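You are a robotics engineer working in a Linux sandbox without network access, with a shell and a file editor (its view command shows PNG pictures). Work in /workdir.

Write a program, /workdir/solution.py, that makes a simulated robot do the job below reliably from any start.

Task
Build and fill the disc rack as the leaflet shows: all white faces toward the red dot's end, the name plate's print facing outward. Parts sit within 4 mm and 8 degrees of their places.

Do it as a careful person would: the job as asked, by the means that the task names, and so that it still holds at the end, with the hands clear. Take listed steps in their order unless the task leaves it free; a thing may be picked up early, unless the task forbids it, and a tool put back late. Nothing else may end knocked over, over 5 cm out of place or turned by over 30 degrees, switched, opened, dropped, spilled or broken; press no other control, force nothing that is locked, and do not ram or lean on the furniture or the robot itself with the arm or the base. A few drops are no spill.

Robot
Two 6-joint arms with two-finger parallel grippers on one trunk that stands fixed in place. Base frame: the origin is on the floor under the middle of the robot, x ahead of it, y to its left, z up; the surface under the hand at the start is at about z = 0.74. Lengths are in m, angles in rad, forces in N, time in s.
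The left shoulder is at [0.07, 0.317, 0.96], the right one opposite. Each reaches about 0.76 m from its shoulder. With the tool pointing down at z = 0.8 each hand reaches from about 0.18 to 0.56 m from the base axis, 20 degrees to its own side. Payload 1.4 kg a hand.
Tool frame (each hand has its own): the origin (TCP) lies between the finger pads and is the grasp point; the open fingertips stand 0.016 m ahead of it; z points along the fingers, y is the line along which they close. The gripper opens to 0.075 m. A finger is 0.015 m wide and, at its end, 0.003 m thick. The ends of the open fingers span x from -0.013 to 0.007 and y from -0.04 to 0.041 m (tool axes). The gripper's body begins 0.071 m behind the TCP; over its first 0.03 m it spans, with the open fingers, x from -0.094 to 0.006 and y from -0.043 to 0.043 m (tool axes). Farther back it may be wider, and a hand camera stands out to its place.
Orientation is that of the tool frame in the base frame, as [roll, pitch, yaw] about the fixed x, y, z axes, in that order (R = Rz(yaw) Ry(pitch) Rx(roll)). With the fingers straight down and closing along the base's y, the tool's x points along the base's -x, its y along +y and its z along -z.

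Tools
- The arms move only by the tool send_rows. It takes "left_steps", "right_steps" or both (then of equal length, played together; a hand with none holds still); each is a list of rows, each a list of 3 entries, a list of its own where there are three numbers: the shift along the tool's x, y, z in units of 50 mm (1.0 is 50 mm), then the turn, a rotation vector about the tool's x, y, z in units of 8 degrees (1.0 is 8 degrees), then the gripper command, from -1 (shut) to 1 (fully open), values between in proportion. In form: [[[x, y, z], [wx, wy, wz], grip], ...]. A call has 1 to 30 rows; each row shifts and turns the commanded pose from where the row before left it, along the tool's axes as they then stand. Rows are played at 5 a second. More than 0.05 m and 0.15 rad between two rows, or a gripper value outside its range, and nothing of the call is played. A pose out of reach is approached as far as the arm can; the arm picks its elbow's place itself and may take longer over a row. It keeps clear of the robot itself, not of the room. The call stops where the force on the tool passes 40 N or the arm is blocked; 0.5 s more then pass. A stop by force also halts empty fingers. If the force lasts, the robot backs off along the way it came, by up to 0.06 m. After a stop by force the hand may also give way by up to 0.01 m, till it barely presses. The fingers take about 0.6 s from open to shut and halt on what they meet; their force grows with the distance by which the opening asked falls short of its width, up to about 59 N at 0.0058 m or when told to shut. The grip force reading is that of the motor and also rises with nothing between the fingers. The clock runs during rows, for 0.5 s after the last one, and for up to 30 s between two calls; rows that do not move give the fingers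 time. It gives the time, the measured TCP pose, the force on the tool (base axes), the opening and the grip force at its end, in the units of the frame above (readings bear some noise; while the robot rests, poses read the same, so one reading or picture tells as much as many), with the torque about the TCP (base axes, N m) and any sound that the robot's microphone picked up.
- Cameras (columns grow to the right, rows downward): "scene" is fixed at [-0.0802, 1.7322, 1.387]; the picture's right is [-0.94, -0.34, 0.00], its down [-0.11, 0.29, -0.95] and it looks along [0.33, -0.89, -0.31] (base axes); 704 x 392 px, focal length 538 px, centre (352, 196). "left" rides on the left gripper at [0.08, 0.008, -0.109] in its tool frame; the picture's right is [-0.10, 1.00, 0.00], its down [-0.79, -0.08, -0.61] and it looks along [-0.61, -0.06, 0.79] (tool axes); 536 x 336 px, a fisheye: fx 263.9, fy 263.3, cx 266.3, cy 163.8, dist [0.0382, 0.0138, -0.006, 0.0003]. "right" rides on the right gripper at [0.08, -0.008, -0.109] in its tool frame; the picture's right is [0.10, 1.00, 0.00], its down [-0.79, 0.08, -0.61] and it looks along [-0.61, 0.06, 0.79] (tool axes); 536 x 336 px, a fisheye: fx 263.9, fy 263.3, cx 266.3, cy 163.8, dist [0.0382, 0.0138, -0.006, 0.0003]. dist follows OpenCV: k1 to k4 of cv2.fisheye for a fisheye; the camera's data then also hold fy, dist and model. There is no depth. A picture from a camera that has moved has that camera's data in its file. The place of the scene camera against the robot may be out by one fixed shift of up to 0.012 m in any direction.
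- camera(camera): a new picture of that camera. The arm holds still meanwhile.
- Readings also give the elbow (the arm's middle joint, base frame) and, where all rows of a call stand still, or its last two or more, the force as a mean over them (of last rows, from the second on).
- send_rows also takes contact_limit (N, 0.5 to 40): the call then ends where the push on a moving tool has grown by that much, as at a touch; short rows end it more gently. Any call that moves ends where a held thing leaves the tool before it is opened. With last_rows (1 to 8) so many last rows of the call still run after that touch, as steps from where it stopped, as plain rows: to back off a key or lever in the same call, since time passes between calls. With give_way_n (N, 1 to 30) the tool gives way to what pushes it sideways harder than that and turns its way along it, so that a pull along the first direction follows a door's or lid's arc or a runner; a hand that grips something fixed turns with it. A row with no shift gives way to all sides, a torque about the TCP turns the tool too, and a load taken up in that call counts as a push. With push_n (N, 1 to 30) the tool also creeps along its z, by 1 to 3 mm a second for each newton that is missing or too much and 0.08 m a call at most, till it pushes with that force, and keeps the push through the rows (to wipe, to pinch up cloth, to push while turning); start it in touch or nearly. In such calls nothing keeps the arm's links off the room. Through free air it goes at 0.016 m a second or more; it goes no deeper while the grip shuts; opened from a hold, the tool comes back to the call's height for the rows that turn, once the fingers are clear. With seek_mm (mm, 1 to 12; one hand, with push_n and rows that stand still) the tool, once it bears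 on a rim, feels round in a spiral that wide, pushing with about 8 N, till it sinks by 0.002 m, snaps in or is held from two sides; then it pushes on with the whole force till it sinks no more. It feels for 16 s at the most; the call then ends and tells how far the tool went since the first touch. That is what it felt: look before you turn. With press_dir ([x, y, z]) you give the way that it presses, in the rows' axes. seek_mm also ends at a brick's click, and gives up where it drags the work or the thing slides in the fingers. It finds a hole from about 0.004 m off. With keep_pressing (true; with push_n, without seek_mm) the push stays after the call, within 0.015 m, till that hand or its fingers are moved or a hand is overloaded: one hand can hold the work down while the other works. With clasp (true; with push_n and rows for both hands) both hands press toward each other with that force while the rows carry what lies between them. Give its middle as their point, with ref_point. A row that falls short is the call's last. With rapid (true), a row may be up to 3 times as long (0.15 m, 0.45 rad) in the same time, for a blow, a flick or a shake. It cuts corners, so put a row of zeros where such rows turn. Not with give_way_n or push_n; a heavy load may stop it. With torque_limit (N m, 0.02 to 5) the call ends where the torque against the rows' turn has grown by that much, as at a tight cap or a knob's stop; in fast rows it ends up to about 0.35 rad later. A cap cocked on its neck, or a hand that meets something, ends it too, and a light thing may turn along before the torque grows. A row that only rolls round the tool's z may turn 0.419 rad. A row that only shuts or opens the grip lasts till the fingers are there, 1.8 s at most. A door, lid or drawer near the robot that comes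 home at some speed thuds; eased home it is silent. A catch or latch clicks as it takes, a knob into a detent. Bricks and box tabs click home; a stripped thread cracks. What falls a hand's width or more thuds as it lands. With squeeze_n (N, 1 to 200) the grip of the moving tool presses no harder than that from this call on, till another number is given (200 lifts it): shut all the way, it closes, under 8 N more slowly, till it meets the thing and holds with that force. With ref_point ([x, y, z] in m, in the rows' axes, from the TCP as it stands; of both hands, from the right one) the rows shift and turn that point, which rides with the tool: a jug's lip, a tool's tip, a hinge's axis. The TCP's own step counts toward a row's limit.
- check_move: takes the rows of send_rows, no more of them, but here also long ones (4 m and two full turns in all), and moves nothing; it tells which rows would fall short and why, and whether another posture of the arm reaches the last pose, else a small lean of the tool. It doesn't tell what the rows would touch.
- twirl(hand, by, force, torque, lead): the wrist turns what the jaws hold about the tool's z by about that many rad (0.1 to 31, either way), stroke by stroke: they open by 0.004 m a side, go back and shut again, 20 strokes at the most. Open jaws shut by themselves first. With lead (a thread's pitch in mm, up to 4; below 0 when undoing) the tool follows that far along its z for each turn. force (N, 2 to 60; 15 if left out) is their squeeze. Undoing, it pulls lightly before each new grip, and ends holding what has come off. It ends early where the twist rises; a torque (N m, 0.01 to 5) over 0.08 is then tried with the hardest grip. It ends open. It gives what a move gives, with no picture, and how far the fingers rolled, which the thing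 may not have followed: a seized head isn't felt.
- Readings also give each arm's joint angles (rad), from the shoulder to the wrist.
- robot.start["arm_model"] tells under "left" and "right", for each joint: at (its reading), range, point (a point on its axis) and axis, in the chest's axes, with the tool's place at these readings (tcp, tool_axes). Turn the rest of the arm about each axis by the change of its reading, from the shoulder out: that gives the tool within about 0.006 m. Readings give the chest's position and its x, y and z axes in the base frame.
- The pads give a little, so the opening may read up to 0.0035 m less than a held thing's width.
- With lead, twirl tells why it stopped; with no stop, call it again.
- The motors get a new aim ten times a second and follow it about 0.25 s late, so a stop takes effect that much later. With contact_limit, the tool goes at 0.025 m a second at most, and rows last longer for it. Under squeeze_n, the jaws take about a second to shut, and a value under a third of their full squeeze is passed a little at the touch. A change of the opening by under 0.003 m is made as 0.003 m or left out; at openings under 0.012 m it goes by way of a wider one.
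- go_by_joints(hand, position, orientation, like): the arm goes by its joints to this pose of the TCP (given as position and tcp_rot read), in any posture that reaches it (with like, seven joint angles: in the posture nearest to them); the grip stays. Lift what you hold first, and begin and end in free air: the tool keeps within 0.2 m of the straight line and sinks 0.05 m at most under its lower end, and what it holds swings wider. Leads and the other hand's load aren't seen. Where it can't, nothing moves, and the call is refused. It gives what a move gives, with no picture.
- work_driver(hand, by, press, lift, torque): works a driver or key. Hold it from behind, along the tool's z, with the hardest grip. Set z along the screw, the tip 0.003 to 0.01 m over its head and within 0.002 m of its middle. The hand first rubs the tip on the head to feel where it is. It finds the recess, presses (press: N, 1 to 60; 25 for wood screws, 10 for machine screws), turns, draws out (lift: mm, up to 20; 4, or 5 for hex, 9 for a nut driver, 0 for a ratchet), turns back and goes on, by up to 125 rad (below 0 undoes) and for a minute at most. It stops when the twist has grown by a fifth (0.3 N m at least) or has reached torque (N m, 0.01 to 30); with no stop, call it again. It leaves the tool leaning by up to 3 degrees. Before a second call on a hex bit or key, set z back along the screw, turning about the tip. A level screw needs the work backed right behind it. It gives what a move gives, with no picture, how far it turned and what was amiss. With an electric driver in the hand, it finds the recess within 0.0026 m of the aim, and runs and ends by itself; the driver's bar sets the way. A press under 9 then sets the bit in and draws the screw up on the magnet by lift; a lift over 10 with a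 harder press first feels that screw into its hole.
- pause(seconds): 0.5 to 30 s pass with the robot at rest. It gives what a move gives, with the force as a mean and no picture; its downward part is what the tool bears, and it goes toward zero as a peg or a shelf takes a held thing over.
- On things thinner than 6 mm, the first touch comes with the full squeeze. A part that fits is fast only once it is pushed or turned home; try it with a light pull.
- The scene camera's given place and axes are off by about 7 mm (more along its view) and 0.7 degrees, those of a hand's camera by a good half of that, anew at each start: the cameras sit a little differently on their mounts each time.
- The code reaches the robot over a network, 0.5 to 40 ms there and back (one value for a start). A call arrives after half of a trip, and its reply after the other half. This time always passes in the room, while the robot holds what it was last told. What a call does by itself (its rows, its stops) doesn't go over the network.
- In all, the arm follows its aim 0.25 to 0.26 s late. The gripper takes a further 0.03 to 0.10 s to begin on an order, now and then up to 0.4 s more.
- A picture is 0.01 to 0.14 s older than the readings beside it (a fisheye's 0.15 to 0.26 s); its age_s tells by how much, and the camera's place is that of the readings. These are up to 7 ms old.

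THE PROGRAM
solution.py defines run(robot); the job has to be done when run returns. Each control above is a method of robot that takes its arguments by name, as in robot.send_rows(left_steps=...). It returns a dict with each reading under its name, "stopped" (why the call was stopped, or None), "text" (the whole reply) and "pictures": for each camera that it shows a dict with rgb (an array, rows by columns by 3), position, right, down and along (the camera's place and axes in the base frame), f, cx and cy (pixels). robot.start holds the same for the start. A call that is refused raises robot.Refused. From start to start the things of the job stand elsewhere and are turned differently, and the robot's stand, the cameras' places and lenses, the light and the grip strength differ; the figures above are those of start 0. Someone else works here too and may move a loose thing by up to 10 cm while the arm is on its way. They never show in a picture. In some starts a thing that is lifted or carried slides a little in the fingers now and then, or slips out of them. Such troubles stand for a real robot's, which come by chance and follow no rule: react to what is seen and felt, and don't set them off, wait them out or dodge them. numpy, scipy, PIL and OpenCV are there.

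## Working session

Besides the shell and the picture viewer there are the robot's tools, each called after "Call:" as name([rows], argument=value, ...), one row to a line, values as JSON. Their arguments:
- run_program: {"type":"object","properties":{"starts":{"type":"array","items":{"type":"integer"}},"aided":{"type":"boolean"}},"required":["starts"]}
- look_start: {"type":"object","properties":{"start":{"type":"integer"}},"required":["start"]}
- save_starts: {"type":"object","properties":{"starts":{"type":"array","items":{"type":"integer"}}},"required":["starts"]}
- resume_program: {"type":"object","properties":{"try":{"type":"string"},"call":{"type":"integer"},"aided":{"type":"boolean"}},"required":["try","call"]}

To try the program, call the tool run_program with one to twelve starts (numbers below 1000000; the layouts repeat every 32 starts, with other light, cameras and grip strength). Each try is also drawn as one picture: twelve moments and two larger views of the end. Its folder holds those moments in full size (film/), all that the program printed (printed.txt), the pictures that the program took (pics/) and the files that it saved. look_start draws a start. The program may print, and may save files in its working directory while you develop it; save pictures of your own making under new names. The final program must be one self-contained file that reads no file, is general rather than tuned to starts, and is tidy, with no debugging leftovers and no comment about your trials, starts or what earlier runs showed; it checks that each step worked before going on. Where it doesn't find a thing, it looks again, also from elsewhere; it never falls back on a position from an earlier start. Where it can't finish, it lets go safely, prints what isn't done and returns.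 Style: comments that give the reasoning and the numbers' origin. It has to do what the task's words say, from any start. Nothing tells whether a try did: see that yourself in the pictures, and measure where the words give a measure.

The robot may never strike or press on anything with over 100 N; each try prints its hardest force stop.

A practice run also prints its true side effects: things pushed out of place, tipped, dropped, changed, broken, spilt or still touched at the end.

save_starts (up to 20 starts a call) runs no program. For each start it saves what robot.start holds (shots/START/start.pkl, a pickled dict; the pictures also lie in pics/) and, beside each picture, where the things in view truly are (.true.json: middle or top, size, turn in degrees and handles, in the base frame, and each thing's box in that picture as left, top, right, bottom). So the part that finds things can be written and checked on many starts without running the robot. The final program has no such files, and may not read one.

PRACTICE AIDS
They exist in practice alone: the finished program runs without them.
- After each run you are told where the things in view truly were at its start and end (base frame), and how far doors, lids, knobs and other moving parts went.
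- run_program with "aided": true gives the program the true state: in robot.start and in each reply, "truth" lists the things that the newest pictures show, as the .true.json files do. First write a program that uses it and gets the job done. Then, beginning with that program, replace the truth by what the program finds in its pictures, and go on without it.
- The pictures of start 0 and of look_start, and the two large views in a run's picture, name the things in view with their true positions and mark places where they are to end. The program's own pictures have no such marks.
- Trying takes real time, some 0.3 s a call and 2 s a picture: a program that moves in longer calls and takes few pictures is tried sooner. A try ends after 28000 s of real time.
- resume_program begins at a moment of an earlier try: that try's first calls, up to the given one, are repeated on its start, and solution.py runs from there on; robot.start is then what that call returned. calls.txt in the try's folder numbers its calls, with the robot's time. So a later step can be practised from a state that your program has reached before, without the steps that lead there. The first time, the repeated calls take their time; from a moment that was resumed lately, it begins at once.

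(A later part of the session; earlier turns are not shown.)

```bash
cd /workdir && cat dev/vis0.py && cat solution.py
```

```text
from base import *
from scipy.ndimage import map_coordinates
K0=np.array([263.9,263.3,265.8,163.3,0.0382,0.0138,-0.006,0.0003])
def proj(P,K=K0):
    r=np.hypot(P[...,0],P[...,1])+1e-12; t=np.arctan2(r,P[...,2]); s=t*t
    d=t*(1+s*(K[4]+s*(K[5]+s*(K[6]+s*K[7]))))/r
    return np.stack([K[0]*d*P[...,0]+K[2],K[1]*d*P[...,1]+K[3]],-1)
def rays(uv,K=K0):
    m=(np.asarray(uv,float)-K[2:4])/K[:2]; d=np.linalg.norm(m,axis=-1)+1e-12; t=d.copy()
    for _ in range(8):
        s=t*t; t=d/(1+s*(K[4]+s*(K[5]+s*(K[6]+s*K[7]))))
    return np.concatenate([m*(np.sin(t)/d)[...,None],np.cos(t)[...,None]],-1)
def seg(a,b,n,o=(0,0,0)):
    a=np.array(a,float);b=np.array(b,float); t=(np.arange(n)+1)/(n+1)
    return np.c_[a+t[:,None]*(b-a),np.tile((b-a)/np.linalg.norm(b-a),(n,1)),np.tile(o,(n,1))]
def rect(cx,cy,hx,hy,z,nx,ny,dark=0):
    return np.vstack([seg((cx-hx,cy+s*hy,z),(cx+hx,cy+s*hy,z),nx,(0,s*dark,0)) for s in(-1,1)]+[seg((cx+s*hx,cy-hy,z),(cx+s*hx,cy+hy,z),ny,(s*dark,0,0)) for s in(-1,1)])
def posts(cx,cy,hx,hy,z0,z1,n): return np.vstack([seg((cx+a*hx,cy+b*hy,z0),(cx+a*hx,cy+b*hy,z1),n) for a in(-1,1) for b in(-1,1)])
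def circ(cx,cy,z,r,n,dark=0):
    a=np.arange(n)*2*np.pi/n; c=np.cos(a);s=np.sin(a);o=0*a
    return np.c_[cx+r*c,cy+r*s,z+o,-s,c,o,dark*c,dark*s,o]
def hidden(P,eye,boxes):
    h=np.zeros(len(P),bool); d=eye-P; d[abs(d)<1e-9]=1e-9
    for lo,hi in boxes:
        a=(np.array(lo)+2e-4-P)/d;b=(np.array(hi)-2e-4-P)/d
        h|=np.maximum(np.minimum(a,b).max(1),0)<np.minimum(np.maximum(a,b).min(1),1)
    return h
def box(cx,cy,hx,hy,z0,z1): return ((cx-hx,cy-hy,z0),(cx+hx,cy+hy,z1))
G=dict(pH=.028,sy=-.04,sl=.0405,sw=.0025,px=.103,py=.02,pr=.0035,dx=-.122,dy=-.035,dr=.008,
  rH=.022,pitch=.021,kw=.0045,kl=.0155,cR=.0225,cz=.016,ex=.085,et=.005,ew=.017,hx=.103,hr=.004,
  hH=.016,hx0=-.075,hx1=.075,hy0=-.035,hy1=.135,row=.066,ply=.12,plx=-.018,dp=.036)
G.update(pH=.024,sy=-.042,sw=.0022,px=.104,py=.018,pr=.004,dx=-.123,dy=-.036,dr=.0074,rH=.024,pitch=.0195,kw=.0042,kl=.0152,cz=.0192,ex=.079,ew=.015,hx=.104,hr=.0042,hH=.016,hx0=-.08,hx1=.08,hy0=-.029,hy1=.135,plx=0.)
def plinth(g,eye):
    E=[rect(0,0,.14,.055,g['pH'],50,20),rect(0,0,.14,.055,0,50,20),posts(0,0,.14,.055,0,g['pH'],5),rect(0,g['sy'],g['sl'],g['sw'],g['pH'],25,2,1),circ(g['dx'],g['dy'],g['pH'],g['dr'],20)]
    for s in(-1,1):
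        c=np.array([s*g['px'],g['py'],0]); n=np.cross(eye-c,[0,0,1]); n*=g['pr']/np.linalg.norm(n)
        E+=[seg(c+k*n+[0,0,g['pH']],c+k*n+[0,0,.038],5) for k in(-1,1)]
    return np.vstack(E),[box(0,0,.14,.055,0,g['pH'])]
def rail(g,eye):
    H=g['rH'];E=[rect(0,0,.118,.02,H,40,8),posts(0,0,.118,.02,0,H,4)];B=[box(0,s*.0178,.118,.0022,0,H) for s in(-1,1)]+[box(s*.1,0,.018,.02,0,H) for s in(-1,1)]
    for s in(-1,1):
        E+=[rect(s*g['ex'],0,g['et'],g['ew'],.048,3,8),posts(s*g['ex'],0,g['et'],g['ew'],H,.048,6),circ(s*g['hx'],0,H,g['hr'],12,1)];B+=[box(s*g['ex'],0,g['et'],g['ew'],0,.048)]
    for k in range(-3,4):
        x=k*g['pitch']
        for s in(-1,1):
            y=np.linspace(-.013,.013,9); w=np.sqrt(g['cR']**2-y*y);o=0*y
            E+=[np.c_[x+s*g['kw']+o,y,g['cz']+g['cR']-w,o,w/g['cR'],y/g['cR'],s+o,o,o],seg((x-g['kw'],s*g['kl'],H),(x+g['kw'],s*g['kl'],H),3,(0,s,0))]
    return np.vstack(E),B
def holder(g,eye):
    c=((g['hx0']+g['hx1'])/2,(g['hy0']+g['hy1'])/2,(g['hx1']-g['hx0'])/2,(g['hy1']-g['hy0'])/2)
    E=[rect(*c,g['hH'],25,25,1),rect(*c,0,25,25,1)];B=[box(*c,0,g['hH'])]
    for i in range(7):
        x=(i%4-1.5)*g['dp'];y=i//4*g['row']
        E+=[rect(x,y,.004,.015,.048,2,6),posts(x,y,.004,.015,.018,.048,5)];B+=[box(x,y,.004,.015,0,.048)]
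    c=(g['plx'],g['ply'],.04,.002);E+=[rect(*c,.036,12,1),posts(*c,.018,.036,4)];B+=[box(*c,0,.036)]
    return np.vstack(E),B
def chans(rgb,s=0.6):
    f=cv2.GaussianBlur(rgb.astype(np.float32),(0,0),s); l=np.log(f+12); y=f@np.float32([.4,.45,.15])
    return np.dstack([y,3*(l[...,0]-l[...,1]),1*(l[...,1]-l[...,2])])
def lin(rgb,gam=2.2): return cv2.GaussianBlur((rgb.astype(np.float32)/255)**gam,(0,0),.6)
MIX=np.float32([[.35,2.5,0],[.45,-2.5,.8],[.2,0,-.8]])/2.2
def gmask(rgb):
    m=(rgb.max(2)<75)&(rgb[...,0].astype(int)-rgb[...,2]<30); m[:120]=0; m[300:,150:420]=1
    m=cv2.morphologyEx(m.astype(np.uint8),cv2.MORPH_OPEN,np.ones((3,3))); n,l=cv2.connectedComponents(m)
    return cv2.dilate((l==l[320,280]).astype(np.uint8),np.ones((11,11)))>0
def view(E,C,K=K0):
    uv=proj(app(C,E[:,:3]),K); t=proj(app(C,E[:,:3]+1e-4*E[:,3:6]),K)-uv; n=np.c_[-t[:,1],t[:,0]]; n/=np.linalg.norm(n,axis=1)[:,None]+1e-12
    o=((proj(app(C,E[:,:3]+1e-4*E[:,6:9]),K)-uv)*n).sum(1); n[o<0]*=-1
    return uv,n
def usable(E,B,C,mask,K=K0):
    uv,n=view(E,C,K); ok=~hidden(E[:,:3],inv(C)[:3,3],B)&(uv>4).all(1)&(uv<[531,331]).all(1)
    i=np.clip(uv.round().astype(int),0,[535,335]); return ok&~mask[i[:,1],i[:,0]]
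def profile(ch,uv,n,dark,R,st=.5):
    s=np.arange(-R-1,R+1.01,st); p=(uv[:,None]+s[None,:,None]*n[:,None]).astype(np.float32); t=np.c_[n[:,1],-n[:,0]].astype(np.float32)[:,None]
    v=sum(cv2.remap(ch,p[...,0]+k*t[...,0],p[...,1]+k*t[...,1],cv2.INTER_CUBIC,borderMode=cv2.BORDER_REPLICATE) for k in(-1,0,1))/3
    g=((v[:,2:]-v[:,:-2])/(2*st)/(v.mean(1)[:,None]+.01))@MIX
    return s[1:-1],np.where(dark[:,None],np.maximum(g[...,0],0),np.linalg.norm(g,axis=2))
def match(ch,uv,n,dark,R):
    s,m=profile(ch,uv,n,dark,R); c=m[:,1:-1]; pk=(c>=m[:,:-2])&(c>m[:,2:])&(c>.03)
    sc=pk*c*np.exp(-.5*(s[1:-1]/(.7*R))**2); j=sc.argmax(1)+1; i=np.arange(len(m))
    a,b,d=m[i,j-1],m[i,j],m[i,j+1]
    return s[j]+.5*.5*(a-d)/np.minimum(a-2*b+d,-1e-9)*(sc.max(1)>0),np.minimum(b/.12,1)*(sc.max(1)>0)
def coarse(rgb,E,B,C,mask,R=36):
    ok=usable(E,B,C,mask*False); E=E[ok]; ch=chans(rgb,1.3); ch[...,0]=np.log(ch[...,0]+12)
    gx=cv2.Sobel(ch,-1,1,0)/8;gy=cv2.Sobel(ch,-1,0,1)/8; gx[mask]=0;gy[mask]=0
    gx=np.pad(gx,((80,80),(80,80),(0,0)));gy=np.pad(gy,((80,80),(80,80),(0,0)))
    S=np.mgrid[-R:R+1:2,-R:R+1:2].reshape(2,-1).T; best=(-1,); dark=E[:,6:9].any(1)
    Rs=Ro.from_rotvec(np.c_[S/264,0*S[:,0]]).as_matrix()
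    for a in(-4,-2,0,2,4):
      for dz in(-.008,0,.008):
        C1=shift(z=dz)@rz(a*D)@C; uv,n=view(E,C1); p=np.clip(proj(np.einsum('sij,nj->sni',Rs,app(C1,E[:,:3]))).round().astype(int)+80,0,[695,495])
        g=gx[p[...,1],p[...,0]]*n[:,:1]+gy[p[...,1],p[...,0]]*n[:,1:]
        sc=np.minimum(np.where(dark,np.maximum(g[...,0],0),np.linalg.norm(g,axis=2)),.12).sum(1); i=sc.argmax()
        if sc[i]>best[0]: best=(sc[i],pose(Rs[i])@C1)
    return best[1]
def fine(ch,mod,g,C,mask,K=K0,Rs=(5,4,3,2,2)):
    for R in Rs:
        E,B=mod(g,inv(C)[:3,3]); ok=usable(E,B,C,mask,K); idx=np.nonzero(ok)[0]; E=E[ok]; uv,n=view(E,C,K); d,w=match(ch,uv,n,E[:,6:9].any(1),R)
        J=np.stack([((proj(app(unvec(e*1e-5)@C,E[:,:3]),K)-uv)*n).sum(1)/1e-5 for e in np.eye(6)],1); x=np.zeros(6)
        for _ in range(6):
            W=w/(1+((d-J@x)/(.25*R))**2); x=np.linalg.solve(J.T@(J*W[:,None])+np.diag([1e4]*3+[1e2]*3),J.T@(W*d))
        C=unvec(x)@C
    return C,dict(idx=idx,tgt=uv+n*d[:,None],n=n,w=w,res=d-J@x,uv=uv)
def draw(rgb,m,s=2):
    im=cv2.resize(rgb[:,:,::-1],None,fx=s,fy=s,interpolation=cv2.INTER_CUBIC).copy()
    for u,w,r in zip(m['uv'],m['w'],m['res']): cv2.circle(im,tuple(((u+.5)*s*16-8).astype(int)),16,(0,255,0) if w>0 and abs(r)<.7 else (255,0,255),-1,cv2.LINE_AA,4)
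    return im
def mont(ims,n,f='/workdir/v/m.png'):
    ims=list(ims)
    while len(ims)%n: ims.append(ims[0]*0)
    cv2.imwrite(f,np.vstack([np.hstack(ims[i:i+n]) for i in range(0,len(ims),n)]))
def ortho(rgb,C,x0,x1,y0,y1,z,res,K=K0):
    X,Y=np.meshgrid(np.arange(x0,x1,res),np.arange(y1,y0,-res)); uv=proj(app(C,np.dstack([X,Y,X*0+z])),K).astype(np.float32)
    return cv2.remap(rgb,uv[...,0],uv[...,1],cv2.INTER_CUBIC)
import sys; sys.path.insert(0,'/workdir/dev')
from base import *
def run(robot):
    b=Bot(robot); h='left'; tr=robot.start['truth']; rng=np.random.default_rng(1)
    def go(T,tag,h='left',**k):
        if ik(h,T) is None: print('no ik',tag); return
        b.line(h,T,still=3,**k); b.snap(h,tag); b.log[-1]['cmd']=b.cmd[h]
    P=thing(tr,'rack plinth')[0]; c=P[:3,3]
    b.line('right',tool([.3,-.3,.96]))
    go(tool([.38,.25,.96]),'hi')
    for i in range(16):
        for k in range(1000):
            yaw=(-100+200*i/15)*D; T=tool(c+[rng.uniform(-.12,0),rng.uniform(-.1,.1),rng.uniform(.12,.2)],yaw,rng.uniform(-30,30)*D,rng.uniform(-30,30)*D)
            C=T@shift(.08,0,-.109)@ry(-38*D); v=app(inv(C),c); 
            if ik(h,T,.15) is not None and T[0,2]>-.1 and abs(v[1]/v[2])<.5 and 0<v[0]/v[2]<.4: break
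        go(T,'c%d'%i)
    T=tool(c+[0,0,.09],0,10*D); go(shift(z=.05)@T,'b0');go(T,'b1')
    for d in [(0,0,-.002),(0,0,.002),(0,0,.002),(0,0,.004),(0,0,-.006),(0,.002,0),(0,.002,0),(0,.004,0),(0,-.002,0),(0,-.002,0),(0,-.004,0),(.002,0,0),(.002,0,0),(.004,0,0),(-.002,0,0),(-.002,0,0),(-.004,0,0)]:
        go(shift(*d)@b.cmd[h],'s')
    for a in (1,1,-1,-1,-1): go(b.cmd[h]@rz(a*D),'r')
    go(shift(z=.07)@T,'b2')
    go(tool([.3,.33,.93],-50*D,0),'free')
    for g in (0.4,-0.1,-0.6,1): go(b.cmd[h],'g%.2f'%g,g=g)
    h='right'
    go(tool([.33,-.36,.83],0,0),'free',h)
    for g in (0.4,-0.1,-0.6,1): go(b.cmd[h],'g%.2f'%g,h,g=g)
    b.save()
```

View /workdir/start0/pics/000_scene.png

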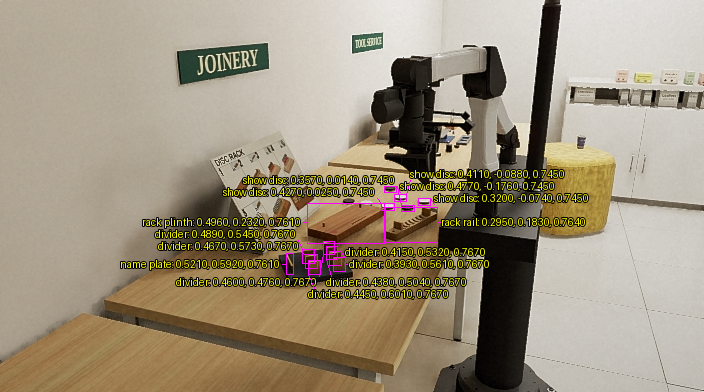

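View /workdir/start0/pics/000_right.png

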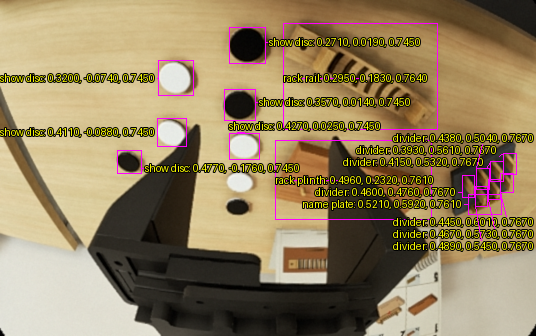

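View /workdir/start0/pics/000_left.png

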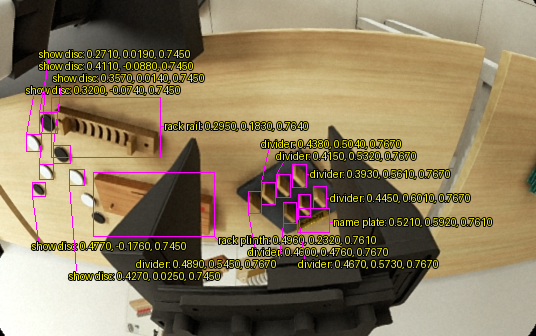

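```bash
cd /workdir && cat dev/f2.py && cat dev/g5.py && cat dev/r1.py && cat dev/mont.py && cat up.py && ls runs runs/006_start2 v
```

```text
from vis0 import *
def nominal(h):
    s=SG[h]; r=np.array([.0983*s,.9952,-.001*s]);a=np.array([-.6093,.0606*s,.7906]); u,_,v=np.linalg.svd(np.c_[r,np.cross(a,r),a]); return pose(u@v,[.08,-.0078*s,-.1097])
PO=np.array([31,32.5,34,36,38,41,44,47,50,52,54,57,59.5]);PI=np.array([31.6,33.5,36,40,45,50,55])
def P(phi,rho,y): return np.stack([.08-rho*np.sin(phi*D),y+0*rho,-.1097+rho*np.cos(phi*D)],-1)
x0=np.r_[.006,0,0, np.interp(PO,[31,54,60],[.003,.024,.029]), .15,0,0, 0*PI, 30.6, 57,.08,.038,63.7,.08]
def parts(x):
    u=(PO-31)/30; xo=x[0]+x[1]*u+x[2]*u*u; O=P(PO,(.08-xo)/np.sin(PO*D),x[3:16]); u=(PI-31)/30
    I=P(PI,x[16]+x[17]*u+x[18]*u*u,x[19:26]); return O,I,P(x[26],np.array(np.linalg.norm((O[0]-[.08,0,-.1097])[[0,2]])+.001),0),P(x[27],x[28],0),P(x[30],x[31],0)
def model(x,w,h):
    O,I,T,B,Y=parts(x);E=[]
    for s in(-1,1):
        f=lambda p:(p+[0,w/2,0])*[1,s,1]
        E+=[seg(f(a),f(b),4,(0,s,0)) for a,b in zip(O,O[1:])]+[seg(f(a),f(b),6,(0,-s,0)) for a,b in zip(I,I[1:])]+[seg(f(T+[0,.0005,0]),f(T+[0,.002,0]),3,(0,0,1))]
    s=SG[h]; e=-w/2+x[29]
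    E+=[seg(B+[0,s*(-w/2+.006),0],B+[0,s*min(e-.005,w/2-.003),0],10,(0,0,1)),seg(Y+[0,s*(e+.002),0],Y+[0,s*(e+.011),0],6,(0,0,1)),seg(B+[0,s*e,-.002],B+[0,s*e,-.008],5,(0,s,0))]
    return np.vstack(E)
if __name__=='__main__':
    sets=[]
    for s in (2,17,21,16):
        L=pickle.load(open(f'../runs/006_start{s}/log.pkl','rb'))
        for h in SG: sets.append((s,h,[(e['pic']['rgb'],e['read'][h+'_opening']) for e in L if e['cam']==h and (e['tag']=='free' or e['tag'][0]=='g')][:4]))
    for s in range(22):
        d=pickle.load(open(f'../shots/{s}/start.pkl','rb'))
        for h in SG: sets.append((s,h,[(d['pictures'][h]['rgb'],d[h+'_opening'])]))
    x=x0.copy();n=len(x);Ms=np.zeros((len(sets),6)); chs=[[lin(r) for r,w in S[2]] for S in sets]
    cam=lambda h,m:inv(shift(*m[:3])@nominal(h)@unvec(np.r_[0,0,0,m[3:]]))
    sc=np.ones(n)*1e-5; sc[[26,27,30]]=1e-3
    for R in(16,14,12,10,8,6,5,4,3,3,2,2,2):
        H=np.zeros((n+6*len(sets),)*2);b=np.zeros(len(H));dr=[]
        for k,(s,h,pics) in enumerate(sets):
            for ch,(rgb,w) in zip(chs[k],pics):
                E=model(x,w,h);C=cam(h,Ms[k]);uv,nn=view(E,C);d,ww=match(ch,uv,nn,np.ones(len(E),bool),R)
                if w<.07: ww[-11:-5]=0
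                if w<.05: ww[-21:]=0
                f=lambda x,m:((proj(app(cam(h,m),(E if x is None else model(x,w,h))[:,:3]))-uv)*nn).sum(1)
                J=np.stack([f(x+e*sc,Ms[k])/sc[j] for j,e in enumerate(np.eye(n))]+[f(None,Ms[k]+e*1e-5)/1e-5 for e in np.eye(6)],1)
                W=ww/(1+(d/(.3*R))**2);ix=np.r_[:n,n+6*k:n+6*k+6];H[np.ix_(ix,ix)]+=J.T@(J*W[:,None]);b[ix]+=J.T@(W*d); dr.append((rgb,dict(uv=uv,w=ww,res=d)))
        pr=np.r_[(1/(sc*3e3))**2,np.tile([1/.003**2]*3+[1/.005**2]*3,len(sets))]; st=np.linalg.solve(H+np.diag(pr),b-pr*np.r_[x-x0,Ms.ravel()]); x+=st[:n];Ms+=st[n:].reshape(-1,6)
    for p in parts(x): print((p*1e3).round(2).tolist())
    print(x[29]); U=[1e3]*3+[1/D]*3
    for k in range(8): print(sets[k][:2],(Ms[k]*U).round(2),(Ms[8+2*sets[k][0]+k%2]*U).round(2),nominal(sets[k][1])[:3,:3].T@Ms[k][:3]*1e3)
    print((Ms*U).mean(0),(Ms*U).std(0)); print(np.sqrt(np.diag(np.linalg.inv((H+np.diag(pr))[n:n+6,n:n+6])))*U*.5)
    pickle.dump((x,Ms),open('f2.pkl','wb')); mont([draw(*dr[i],2)[220:,150:950] for i in(0,2,4,7)],2)
from vis0 import *
from scipy.optimize import least_squares
for s in (2,17,21,16):
    L=pickle.load(open(f'../runs/006_start{s}/log.pkl','rb')); items=[it for it in pickle.load(open(f'g4_{s}.pkl','rb')) if it['mod'] is plinth]
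    M=inv(read(L[0]['read'],'left'))@campose(L[0]['pic'])
    Q=np.array([ik('left',campose(L[it['i']]['pic'])@inv(M),-.1) for it in items])
    Ws=[]
    for it in items:
        m=it['m'];uv=proj(app(it['C'],it['E'][:,:3])); J=np.stack([((proj(app(unvec(e*1e-5)@it['C'],it['E'][:,:3]))-uv)*m['n']).sum(1)/1e-5 for e in np.eye(6)],1)
        Ws.append(np.linalg.cholesky(np.linalg.inv(np.linalg.inv(J.T@(J*m['w'][:,None]))+np.diag([3e-4**2]*3+[.002**2]*3))).T)
    def grav(q):
        F=frames('left',q); ms=[(1.4,app(F[1],[0,0,.13]),1),(1.0,app(F[2],[0,0,.13]),2),(.45,app(F[3],[0,0,.05]),3),(.9,app(F[5],[0,0,.06]),5)]
        return np.array([sum(np.cross(p-F[j][:3,3],[0,0,-9.8*m])@F[j][:3,[2,1,1,1,0,2][j]] for m,p,k in ms if k>=j) for j in range(6)])
    TA=np.array([grav(q) for q in Q]); SN=np.sign(np.diff(Q,axis=0,prepend=Q[:1]))
    def res(x,use,raw=False,idx=range(19)):
        r=[]
        for k in idx:
            it=items[k];q=Q[k]+x[:6]+use[0]*x[16:22]*TA[k]+use[1]*x[22:28]*SN[k]+use[2]*x[28:34]*(Q[k]-Q[0])
            C=inv(fk('left',q)@M@unvec(x[6:12]))@it['T']@shift(*x[12:15])@rz(x[15]); e=vec(C@inv(it['C'])); r.append(e if raw else Ws[k]@e)
        if raw: return np.array(r)*([1e3]*3+[1/D]*3)
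        return np.r_[np.concatenate(r),x/np.r_[[.04]*6,[.003]*3,[.005]*3,.0005,.0005,.0003,.005,[.02]*6,[.01]*6,[.03]*6]]
    print('==',s)
    for use in((0,0,0),(1,0,0),(1,1,0),(1,1,1)):
        o=least_squares(res,np.zeros(34),args=(use,),loss='soft_l1');x=o.x; print(use,round(o.cost,1),res(x,use,1).std(0).round(2))
        if use[1]: print('  off',(x[:6]/D).round(2),'mount',(x[6:9]*1e3).round(1),(x[9:12]/D).round(2),'\n  comp',(x[16:22]/D).round(2),'back',(x[22:28]/D).round(2),'gain',x[28:34].round(3))
    if s==2:
        for k in range(18,42):
            W=items[k]['T']@inv(items[k]['C'])@inv(M);W0=campose(L[k]['pic'])@inv(M); print(k,(Q[k]-Q[k-1]).round(3),((W[:3,3]-W0[:3,3])*1e3).round(2),(rotvec(W@inv(W0))/D).round(2))
from base import *
import json,glob
def truth(s):
    th={}
    for f in glob.glob(f'/workdir/shots/{s}/pics/*.true.json'):
        for t in json.load(open(f))['things']: th[(t['name'],tuple(t['centre']))]=t
    return list(th.values())
if __name__=='__main__':
  for s in range(22):
    tr=truth(s); N=thing(tr,'name plate')[0]; P=thing(tr,'rack plinth')[0]
    def need(B,z):
        o=[]
        for yaw in(0,180):
            r=None
            for tilt in sorted(range(-40,41,2),key=abs):
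                ps=[p for p in range(-35,51,5) if ik('left',B@tool([0,0,z],yaw*D,p*D,tilt*D)@shift(z=-.008)) is not None]
                if ps: r=(tilt,ps[0],ps[-1]);break
            o.append(r)
        return o
    def pr(B,z,h='left'):
        ps=[p for yaw in(90,-90) for p in range(-35,56,5) if ik(h,B@tool([0,0,z],yaw*D,p*D)@shift(z=-.008)) is not None]; return (min(ps),max(ps)) if ps else None
    print(s,'plate',need(N,.03),'slot',need(P@shift(y=-.042),.04),'railplace',pr(P@shift(y=.018),.05),'railpick',pr(thing(tr,'rack rail')[0],.02),'div',pr(N@shift(-.054,-.054),.04),pr(N@shift(.054,-.12),.04))
import sys,pickle,cv2,numpy as np
# mont.py run scale cols tags...
L=pickle.load(open(sys.argv[1]+'/log.pkl','rb')); s=float(sys.argv[2]); n=int(sys.argv[3]); tags=sys.argv[4:]
ims=[]
for i,e in enumerate(L):
    if 'pic' in e and (not tags or e['tag'] in tags or str(i) in tags):
        im=cv2.resize(e['pic']['rgb'][:,:,::-1],(int(536*s),int(336*s)),interpolation=cv2.INTER_CUBIC).copy()
        cv2.putText(im,f"{i} {e['tag']}",(5,int(336*s)-8),0,.6,(0,255,0),2); ims.append(im)
while len(ims)%n: ims.append(ims[0]*0)
cv2.imwrite('/workdir/v/m.png',np.vstack([np.hstack(ims[i:i+n]) for i in range(0,len(ims),n)]))
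import sys,cv2
# up.py in out scale [x0 y0 x1 y1]
im=cv2.imread(sys.argv[1]); s=float(sys.argv[3])
if len(sys.argv)>4:
    x0,y0,x1,y1=map(int,sys.argv[4:8]); im=im[y0:y1,x0:x1]
cv2.imwrite(sys.argv[2],cv2.resize(im,None,fx=s,fy=s,interpolation=cv2.INTER_CUBIC))
runs:
002_start0
004_start1
005_start1
006_start16
006_start17
006_start2
006_start21

runs/006_start2:
calls.txt
film
film.png
log.pkl
pics
printed.txt
solution.py

v:
a.png
b.png
c.png
m.png
m_left.png
m_right.png
m_scene.png
```

```bash
cd /workdir && python3 -c "
import json
t=json.load(open('shots/0/pics/'+[f for f in __import__('os').listdir('shots/0/pics') if 'right' in f and 'true' in f][0]))
print(json.dumps(t)[:1800])
"; cat summ.py; python3 summ.py | head -80
```

```text
{"time_s": 0.0, "things": [{"name": "rack plinth", "centre": [0.496, 0.232, 0.761], "size": [0.28, 0.11, 0.042], "yaw": -103.0, "tilt": 0, "foot_top_z": [0.74, 0.782], "box": [275, 140, 431, 219]}, {"name": "rack rail", "centre": [0.295, 0.183, 0.764], "size": [0.236, 0.04, 0.048], "yaw": 71.0, "tilt": 0, "foot_top_z": [0.74, 0.788], "box": [283, 23, 437, 129]}, {"name": "divider", "centre": [0.393, 0.561, 0.767], "size": [0.008, 0.03, 0.042], "yaw": -52.0, "tilt": 0, "foot_top_z": [0.746, 0.788], "box": [503, 153, 516, 174]}, {"name": "divider", "centre": [0.415, 0.532, 0.767], "size": [0.008, 0.03, 0.042], "yaw": -52.0, "tilt": 0, "foot_top_z": [0.746, 0.788], "box": [490, 161, 503, 181]}, {"name": "divider", "centre": [0.438, 0.504, 0.767], "size": [0.008, 0.03, 0.042], "yaw": -52.0, "tilt": 0, "foot_top_z": [0.746, 0.788], "box": [476, 168, 489, 189]}, {"name": "divider", "centre": [0.46, 0.476, 0.767], "size": [0.008, 0.03, 0.042], "yaw": -52.0, "tilt": 0, "foot_top_z": [0.746, 0.788], "box": [462, 175, 474, 197]}, {"name": "divider",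 "centre": [0.445, 0.601, 0.767], "size": [0.008, 0.03, 0.042], "yaw": -52.0, "tilt": 0, "foot_top_z": [0.746, 0.788], "box": [500, 173, 513, 192]}, {"name": "divider", "centre": [0.467, 0.573, 0.767], "size": [0.008, 0.03, 0.042], "yaw": -52.0, "tilt": 0, "foot_top_z": [0.746, 0.788], "box": [488, 179, 500, 199]}, {"name": "divider", "centre": [0.489, 0.545, 0.767], "size": [0.008, 0.03, 0.042], "yaw": -52.0, "tilt": 0, "foot_top_z": [0.746, 0.788], "box": [475, 186, 487, 206]}, {"name": "name plate", "centre": [0.521, 0.592, 0.761], "size": [0.08, 0.004, 0.03], "yaw": -52.0, "tilt": 0, "foot_top_z": [0.746, 0.776], "box": [468, 194, 501, 214]}, {"name": "show disc", "centre": [0.477, -0.176, 0.745], "size": [0.044, 0.044, 0.01], "yaw
import json,glob,pickle,numpy as np,sys
for s in range(32):
    th={}
    for f in glob.glob(f'shots/{s}/pics/*.true.json'):
        for t in json.load(open(f))['things']:
            th[(t['name'],tuple(t['centre']))]=t
    if not th: continue
    d=pickle.load(open(f'shots/{s}/start.pkl','rb'))
    print('==',s,'L',d['left_position'],'R',d['right_position'],'chest',d['chest position'],'scene',d['pictures']['scene']['position'])
    ds=[];dv=[]
    for t in th.values():
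        if t['name']=='show disc': ds.append((t['centre'][0],t['centre'][1],'W' if t['tilt'] else 'B')); sz=t['size']
        elif t['name']=='divider': dv.append(t['centre']+[t['yaw']]); sd=t['size']
        else: print('  ',t['name'],t['centre'],t['size'],t['yaw'],t['tilt'])
    print('   div',len(dv),np.mean(dv,0).round(3),sd)
    print('   discs',len(ds),sz,ds)
== 0 L [0.161, 0.5489, 1.0303] R [0.2713, 0.0275, 0.9667] chest [-0.0001, -0.0, 0.9599] scene [-0.0802  1.7322  1.387 ]
   rack plinth [0.496, 0.232, 0.761] [0.28, 0.11, 0.042] -103.0 0
   rack rail [0.295, 0.183, 0.764] [0.236, 0.04, 0.048] 71.0 0
   name plate [0.521, 0.592, 0.761] [0.08, 0.004, 0.03] -52.0 0
   div 7 [  0.444   0.542   0.767 -52.   ] [0.008, 0.03, 0.042]
   discs 6 [0.044, 0.044, 0.01] [(0.477, -0.176, 'B'), (0.32, -0.074, 'W'), (0.357, 0.014, 'B'), (0.427, 0.025, 'W'), (0.411, -0.088, 'W'), (0.271, 0.019, 'B')]
== 1 L [0.1758, 0.5336, 0.9656] R [0.3096, -0.3652, 0.9633] chest [-0.0, -0.0002, 0.96] scene [0.2064 1.0007 1.0599]
   rack plinth [0.491, 0.236, 0.761] [0.28, 0.11, 0.042] -102.0 0
   rack rail [0.28, 0.29, 0.764] [0.236, 0.04, 0.048] -37.0 0
   name plate [0.528, 0.516, 0.761] [0.08, 0.004, 0.03] -79.0 0
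   div 7 [  0.437   0.506   0.767 -79.   ] [0.008, 0.03, 0.042]
   discs 6 [0.044, 0.044, 0.01] [(0.257, -0.067, 'B'), (0.245, 0.012, 'W'), (0.597, -0.099, 'B'), (0.398, 0.021, 'W'), (0.498, -0.046, 'W'), (0.491, -0.188, 'B')]
== 2 L [0.2875, 0.2702, 0.9649] R [0.2724, 0.0272, 0.9657] chest [0.0, -0.0001, 0.9599] scene [0.0973 1.0032 1.1805]
   rack plinth [0.457, 0.213, 0.761] [0.28, 0.11, 0.042] -93.0 0
   rack rail [0.355, 0.23, 0.764] [0.236, 0.04, 0.048] -90.0 0
   name plate [0.506, 0.534, 0.761] [0.08, 0.004, 0.03] -96.0 0
   div 7 [  0.415   0.551   0.767 -96.   ] [0.008, 0.03, 0.042]
   discs 6 [0.044, 0.044, 0.01] [(0.258, 0.226, 'B'), (0.34, -0.008, 'W'), (0.563, -0.12, 'B'), (0.445, 0.014, 'W'), (0.37, -0.094, 'W'), (0.624, -0.028, 'B')]
== 3 L [0.3015, 0.3263, 0.9972] R [0.3122, -0.3587, 0.9863] chest [0.0001, -0.0, 0.96] scene [-0.0575  0.8431  1.2239]
   rack plinth [0.566, 0.237, 0.761] [0.28, 0.11, 0.042] -101.0 0
   rack rail [0.346, 0.27, 0.764] [0.236, 0.04, 0.048] -66.0 0
   name plate [0.47, 0.489, 0.761] [0.08, 0.004, 0.03] -96.0 0
   div 7 [  0.38    0.507   0.767 -96.   ] [0.008, 0.03, 0.042]
   discs 6 [0.044, 0.044, 0.01] [(0.289, 0.062, 'B'), (0.392, 0.073, 'W'), (0.284, -0.109, 'B'), (0.467, 0.02, 'W'), (0.494, -0.053, 'W'), (0.391, -0.235, 'B')]
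== 4 L [0.1879, 0.5274, 0.9974] R [0.3065, -0.3774, 0.9655] chest [0.0001, 0.0001, 0.9599] scene [0.1554 1.2913 1.3236]
   rack plinth [0.618, 0.208, 0.761] [0.28, 0.11, 0.042] -104.0 0
   rack rail [0.415, 0.208, 0.764] [0.236, 0.04, 0.048] -100.0 0
   name plate [0.559, 0.513, 0.761] [0.08, 0.004, 0.03] -80.0 0
   div 7 [  0.467   0.505   0.767 -80.   ] [0.008, 0.03, 0.042]
   discs 6 [0.044, 0.044, 0.01] [(0.68, 0.0, 'B'), (0.448, -0.065, 'W'), (0.333, -0.142, 'B'), (0.492, 0.014, 'W'), (0.602, -0.081, 'W'), (0.458, -0.204, 'B')]
== 5 L [0.1814, 0.532, 0.9663] R [0.3088, -0.3716, 0.9636] chest [-0.0, 0.0002, 0.96] scene [ 0.1604 -0.0224  1.8402]
   rack plinth [0.504, 0.235, 0.761] [0.28, 0.11, 0.042] 91.0 0
   rack rail [0.295, 0.163, 0.764] [0.236, 0.04, 0.048] -148.0 0
   name plate [0.563, 0.535, 0.761] [0.08, 0.004, 0.03] -76.0 0
   div 7 [  0.473   0.52    0.767 -76.   ] [0.008, 0.03, 0.042]
   discs 6 [0.044, 0.044, 0.01] [(0.246, -0.037, 'B'), (0.335, -0.045, 'W'), (0.525, -0.172, 'B'), (0.426, 0.025, 'W'), (0.469, -0.076, 'W'), (0.408, -0.226, 'B')]
== 6 L [0.1758, 0.5331, 0.9944] R [0.2723, 0.0317, 0.9657] chest [0.0001, 0.0, 0.9601] scene [0.2565 0.9506 1.2535]
   rack plinth [0.461, 0.171, 0.761] [0.28, 0.11, 0.042] -93.0 0
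   rack rail [0.288, 0.285, 0.764] [0.236, 0.04, 0.048] -50.0 0
   name plate [0.55, 0.453, 0.761] [0.08, 0.004, 0.03] -92.0 0
   div 7 [  0.458   0.464   0.767 -92.   ] [0.008, 0.03, 0.042]
   discs 6 [0.044, 0.044, 0.01] [(0.571, 0.169, 'B'), (0.364, -0.091, 'W'), (0.346, 0.058, 'B'), (0.386, -0.013, 'W'), (0.448, -0.017, 'W'), (0.46, -0.147, 'B')]
== 7 L [0.1664, 0.5362, 1.0005] R [0.3129, -0.3562, 0.9638] chest [0.0, -0.0001, 0.9598] scene [-0.1186 -1.0761  1.1329]
   rack plinth [0.505, 0.232, 0.761] [0.28, 0.11, 0.042] 93.0 0
   rack rail [0.327, 0.296, 0.764] [0.236, 0.04, 0.048] 134.0 0
   name plate [0.596, 0.522, 0.761] [0.08, 0.004, 0.03] -77.0 0
   div 7 [  0.505   0.508   0.767 -77.   ] [0.008, 0.03, 0.042]
   discs 6 [0.044, 0.044, 0.01] [(0.625, -0.232, 'B'), (0.405, -0.016, 'W'), (0.376, 0.078, 'B'), (0.524, 0.036, 'W'), (0.39, -0.109, 'W'), (0.311, -0.115, 'B')]
== 8 L [0.3212, 0.2961, 0.9906] R [0.2973, -0.402, 0.963] chest [0.0001, 0.0, 0.9599] scene [0.2819 0.8634 1.2698]
   rack plinth [0.516, 0.105, 0.761] [0.28, 0.11, 0.042] -86.0 0
   rack rail [0.323, 0.18, 0.764] [0.236, 0.04, 0.048] -48.0 0
   name plate [0.558, 0.417, 0.761] [0.08, 0.004, 0.03] -77.0 0
   div 7 [  0.467   0.403   0.767 -77.   ] [0.008, 0.03, 0.042]
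   discs 6 [0.044, 0.044, 0.01] [(0.748, -0.266, 'B'), (0.411, -0.151, 'W'), (0.333, 0.024, 'B'), (0.492, -0.088, 'W'), (0.508, -0.214, 'W'), (0.398, -0.051, 'B')]
== 9 L [0.3257, 0.3971, 0.9665] R [0.2734, 0.006, 0.9667] chest [0.0001, -0.0, 0.9599] scene [ 0.0731 -0.6418  1.1949]
   rack plinth [0.422, 0.23, 0.761] [0.28, 0.11, 0.042] -91.0 0
   rack rail [0.222, 0.202, 0.764] [0.236, 0.04, 0.048] -121.0 0
   name plate [0.455, 0.52, 0.761] [0.08, 0.004, 0.03] -72.0 0
   div 7 [  0.366   0.499   0.767 -72.   ] [0.008, 0.03, 0.042]
   discs 6 [0.044, 0.044, 0.01] [(0.254, -0.019, 'B'), (0.18, -0.032, 'W'), (0.369, -0.186, 'B'), (0.401, 0.021, 'W'), (0.343, -0.096, 'W'), (0.24, -0.159, 'B')]
== 10 L [0.1679, 0.5411, 0.9649] R [0.272, 0.0296, 0.9658] chest [0.0002, 0.0001, 0.9602] scene [0.3077 1.013  1.1131]
   rack plinth [0.513, 0.17, 0.761] [0.28, 0.11, 0.042] -95.0 0
   rack rail [0.293, 0.245, 0.764] [0.236, 0.04, 0.048] -132.0 0
   name plate [0.487, 0.469, 0.761] [0.08, 0.004, 0.03] -98.0 0
   div 7 [  0.398   0.489   0.767 -98.   ] [0.008, 0.03, 0.042]
   discs 6 [0.044, 0.044, 0.01] [(0.51, -0.145, 'B'), (0.373, 0.016, 'W'), (0.262, 0.089, 'B'), (0.448, -0.016, 'W'), (0.374, -0.12, 'W'), (0.229, -0.178, 'B')]
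== 11 L [0.159, 0.5432, 0.9653] R [0.3143, -0.3478, 0.9612] chest [-0.0, 0.0002, 0.9601] scene [ 0.0316 -0.6744  1.1753]
   rack plinth [0.575, 0.28, 0.761] [0.28, 0.11, 0.042] -90.0 0
   rack rail [0.409, 0.293, 0.764] [0.236, 0.04, 0.048] 66.0 0
   name plate [0.52, 0.535, 0.761] [0.08, 0.004, 0.03] -102.0 0
   div 7 [   0.432    0.561    0.767 -102.   ] [0.008, 0.03, 0.042]
   discs 6 [0.044, 0.044, 0.01] [(0.53, -0.122, 'B'), (0.394, -0.012, 'W'), (0.349, 0.125, 'B'), (0.439, 0.121, 'W'), (0.49, 0.019, 'W'), (0.414, -0.088, 'B')]
== 12 L [0.2571, 0.2994, 1.0258] R [0.3146, -0.3482, 0.9637] chest [0.0002, 0.0002, 0.96] scene [-0.0511  0.9729  1.2233]
   rack plinth [0.48, 0.303, 0.761] [0.28, 0.11, 0.042] 80.0 0
   rack rail [0.308, 0.323, 0.764] [0.236, 0.04, 0.048] 111.0 0
   name plate [0.418, 0.597, 0.761] [0.08, 0.004, 0.03] -72.0 0
   div 7 [  0.328   0.576   0.767 -72.   ] [0.008, 0.03, 0.042]
   discs 6 [0.044, 0.044, 0.01] [(0.298, 0.103, 'B'), (0.304, 0.023, 'W'), (0.22, 0.025, 'B'), (0.422, 0.101, 'W'), (0.449, 0.014, 'W'), (0.639, 0.001, 'B')]
== 13 L [0.3298, 0.2171, 0.9654] R [0.2924, -0.4141, 0.963] chest [0.0002, 0.0001, 0.9601] scene [0.1823 0.8515 1.0817]
   rack plinth [0.655, 0.172, 0.761] [0.28, 0.11, 0.042] -92.0 0Exception ignored on flushing sys.stdout:
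BrokenPipeError: [Errno 32] Broken pipe
```

```bash
cd /workdir && python3 summ.py | tail -54 | grep -v "name plate"; python3 - <<'E'
import pickle
L=pickle.load(open('runs/005_start1/log.pkl','rb')); print([(i,e['tag'],e['cam']) for i,e in enumerate(L)])
L=pickle.load(open('runs/004_start1/log.pkl','rb')); print([(i,e['tag'],e['cam']) for i,e in enumerate(L)])
E
ls runs/002_start0/pics
```

```text
== 13 L [0.3298, 0.2171, 0.9654] R [0.2924, -0.4141, 0.963] chest [0.0002, 0.0001, 0.9601] scene [0.1823 0.8515 1.0817]
   rack plinth [0.655, 0.172, 0.761] [0.28, 0.11, 0.042] -92.0 0
   rack rail [0.444, 0.154, 0.764] [0.236, 0.04, 0.048] 32.0 0
   div 7 [  0.423   0.369   0.767 -74.   ] [0.008, 0.03, 0.042]
   discs 6 [0.044, 0.044, 0.01] [(0.37, -0.012, 'B'), (0.504, -0.102, 'W'), (0.414, -0.278, 'B'), (0.489, 0.031, 'W'), (0.628, -0.107, 'W'), (0.573, -0.334, 'B')]
== 14 L [0.2962, 0.31, 1.0324] R [0.3084, -0.3651, 0.9628] chest [0.0, 0.0001, 0.96] scene [-0.2202  1.2177  1.2692]
   rack plinth [0.508, 0.211, 0.761] [0.28, 0.11, 0.042] -107.0 0
   rack rail [0.298, 0.272, 0.764] [0.236, 0.04, 0.048] -107.0 0
   div 7 [  0.398   0.541   0.767 -72.   ] [0.008, 0.03, 0.042]
   discs 6 [0.044, 0.044, 0.01] [(0.542, -0.117, 'B'), (0.34, 0.011, 'W'), (0.354, -0.209, 'B'), (0.421, 0.017, 'W'), (0.36, -0.088, 'W'), (0.313, 0.085, 'B')]
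== 15 L [0.2186, 0.5068, 0.9654] R [0.2916, -0.4109, 0.9623] chest [-0.0, -0.0002, 0.9601] scene [-0.0462 -0.7303  1.141 ]
   rack plinth [0.52, 0.16, 0.761] [0.28, 0.11, 0.042] -94.0 0
   rack rail [0.317, 0.266, 0.764] [0.236, 0.04, 0.048] -129.0 0
   div 7 [   0.502    0.436    0.767 -105.   ] [0.008, 0.03, 0.042]
   discs 6 [0.044, 0.044, 0.01] [(0.411, -0.092, 'B'), (0.288, -0.067, 'W'), (0.4, -0.302, 'B'), (0.503, -0.037, 'W'), (0.43, -0.192, 'W'), (0.516, -0.256, 'B')]
== 16 L [0.3189, 0.3015, 0.965] R [0.2723, -0.0058, 0.9657] chest [0.0001, -0.0001, 0.96] scene [ 0.0659 -0.7026  1.0534]
   rack plinth [0.493, 0.187, 0.761] [0.28, 0.11, 0.042] -104.0 0
   rack rail [0.295, 0.197, 0.764] [0.236, 0.04, 0.048] 118.0 0
   div 7 [  0.36    0.462   0.767 -79.   ] [0.008, 0.03, 0.042]
   discs 6 [0.044, 0.044, 0.01] [(0.465, -0.233, 'B'), (0.391, -0.113, 'W'), (0.299, -0.212, 'B'), (0.491, -0.012, 'W'), (0.536, -0.125, 'W'), (0.275, 0.005, 'B')]
== 17 L [0.214, 0.5111, 0.9648] R [0.2726, -0.0208, 0.9655] chest [-0.0, 0.0001, 0.9599] scene [0.1462 0.0523 1.8563]
   rack plinth [0.458, 0.109, 0.761] [0.28, 0.11, 0.042] -75.0 0
   rack rail [0.296, 0.402, 0.764] [0.236, 0.04, 0.048] 75.0 0
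   div 7 [  0.466   0.401   0.767 -99.   ] [0.008, 0.03, 0.042]
   discs 6 [0.044, 0.044, 0.01] [(0.199, -0.059, 'B'), (0.371, -0.147, 'W'), (0.213, -0.193, 'B'), (0.442, -0.099, 'W'), (0.463, -0.178, 'W'), (0.333, -0.308, 'B')]
== 18 L [0.2751, 0.4417, 1.0094] R [0.362, -0.2343, 0.9666] chest [-0.0001, 0.0002, 0.9601] scene [0.994  1.0373 1.1522]
   rack plinth [0.625, -0.082, 0.761] [0.28, 0.11, 0.042] 46.0 0
   rack rail [0.445, -0.042, 0.764] [0.236, 0.04, 0.048] -136.0 0
   div 7 [ 5.86e-01  1.35e-01  7.67e-01 -1.36e+02] [0.008, 0.03, 0.042]
   discs 6 [0.044, 0.044, 0.01] [(0.286, -0.388, 'B'), (0.247, -0.232, 'W'), (0.261, -0.029, 'B'), (0.436, -0.153, 'W'), (0.354, -0.343, 'W'), (0.514, -0.416, 'B')]
== 19 L [0.3625, 0.2203, 0.9661] R [0.2881, -0.4185, 0.9659] chest [0.0001, 0.0, 0.9598] scene [0.2295 0.867  1.1905]
   rack plinth [0.565, 0.102, 0.761] [0.28, 0.11, 0.042] 90.0 0
   rack rail [0.456, 0.19, 0.764] [0.236, 0.04, 0.048] -93.0 0
   div 7 [  0.442   0.417   0.767 -88.   ] [0.008, 0.03, 0.042]
   discs 6 [0.044, 0.044, 0.01] [(0.369, 0.176, 'B'), (0.419, -0.13, 'W'), (0.603, -0.257, 'B'), (0.378, 0.021, 'W'), (0.488, -0.129, 'W'), (0.267, -0.142, 'B')]
== 20 L [0.3123, 0.2389, 0.9654] R [0.2972, -0.3989, 0.986] chest [0.0, 0.0002, 0.9601] scene [0.1028 0.8557 1.1437]
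   rack plinth [0.603, 0.171, 0.761] [0.28, 0.11, 0.042] -97.0 0
   rack rail [0.41, 0.155, 0.764] [0.236, 0.04, 0.048] -45.0 0
   div 7 [  0.456   0.44    0.767 -84.   ] [0.008, 0.03, 0.042]
   discs 6 [0.044, 0.044, 0.01] [(0.37, 0.009, 'B'), (0.424, -0.072, 'W'), (0.63, -0.147, 'B'), (0.507, -0.024, 'W'), (0.482, -0.142, 'W'), (0.725, -0.068, 'B')]
== 21 L [0.302, 0.2562, 0.9974] R [0.2962, -0.3996, 0.966] chest [0.0, 0.0001, 0.9601] scene [0.0148 0.8411 1.1777]
   rack plinth [0.498, 0.107, 0.761] [0.28, 0.11, 0.042] 89.0 0
   rack rail [0.318, 0.184, 0.764] [0.236, 0.04, 0.048] -99.0 0
   div 7 [   0.443    0.458    0.767 -120.   ] [0.008, 0.03, 0.042]
   discs 6 [0.044, 0.044, 0.01] [(0.617, -0.234, 'B'), (0.359, -0.033, 'W'), (0.395, -0.196, 'B'), (0.418, -0.107, 'W'), (0.513, -0.208, 'W'), (0.606, -0.164, 'B')]
[(0, 'hi', 'left'), (1, 'p12', 'left'), (2, 'p6', 'left'), (3, 'pslot', 'left'), (4, 'p7', 'left'), (5, 'ppeg', 'left'), (6, 'ptilt', 'left'), (7, 'pside', 'left'), (8, 'pside2', 'left'), (9, 'pside3', 'left'), (10, 'p12b', 'left'), (11, 'r12', 'left'), (12, 'r4', 'left'), (13, 'r8', 'left'), (14, 'rtilt', 'left'), (15, 'ralong', 'left'), (16, 'ralong2', 'left'), (17, 'h12', 'left'), (18, 'h8', 'left'), (19, 'htilt', 'left'), (20, 'hside', 'left'), (21, 'free', 'left'), (22, 'g0.50', 'left'), (23, 'g0.17', 'left'), (24, 'g-0.20', 'left'), (25, 'g-0.60', 'left'), (26, 'g-0.80', 'left'), (27, 'g-1.00', 'left'), (28, '', 'scene')]
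000_left.json
000_left.png
000_right.json
000_right.png
000_scene.json
000_scene.pngTraceback (most recent call last):
  File "<stdin>", line 3, in <module>
FileNotFoundError: [Errno 2] No such file or directory: 'runs/004_start1/log.pkl'
```

```bash
cd /workdir && python3 dev/mont.py runs/005_start1 1.2 3 0 2 6 11 12 14 17 18 20; ls runs/004_start1/pics | head -30
```

```text
000_left.json
000_left.png
000_right.json
000_right.png
000_scene.json
000_scene.png
002_left.json
002_left.png
008_left.json
008_left.png
```

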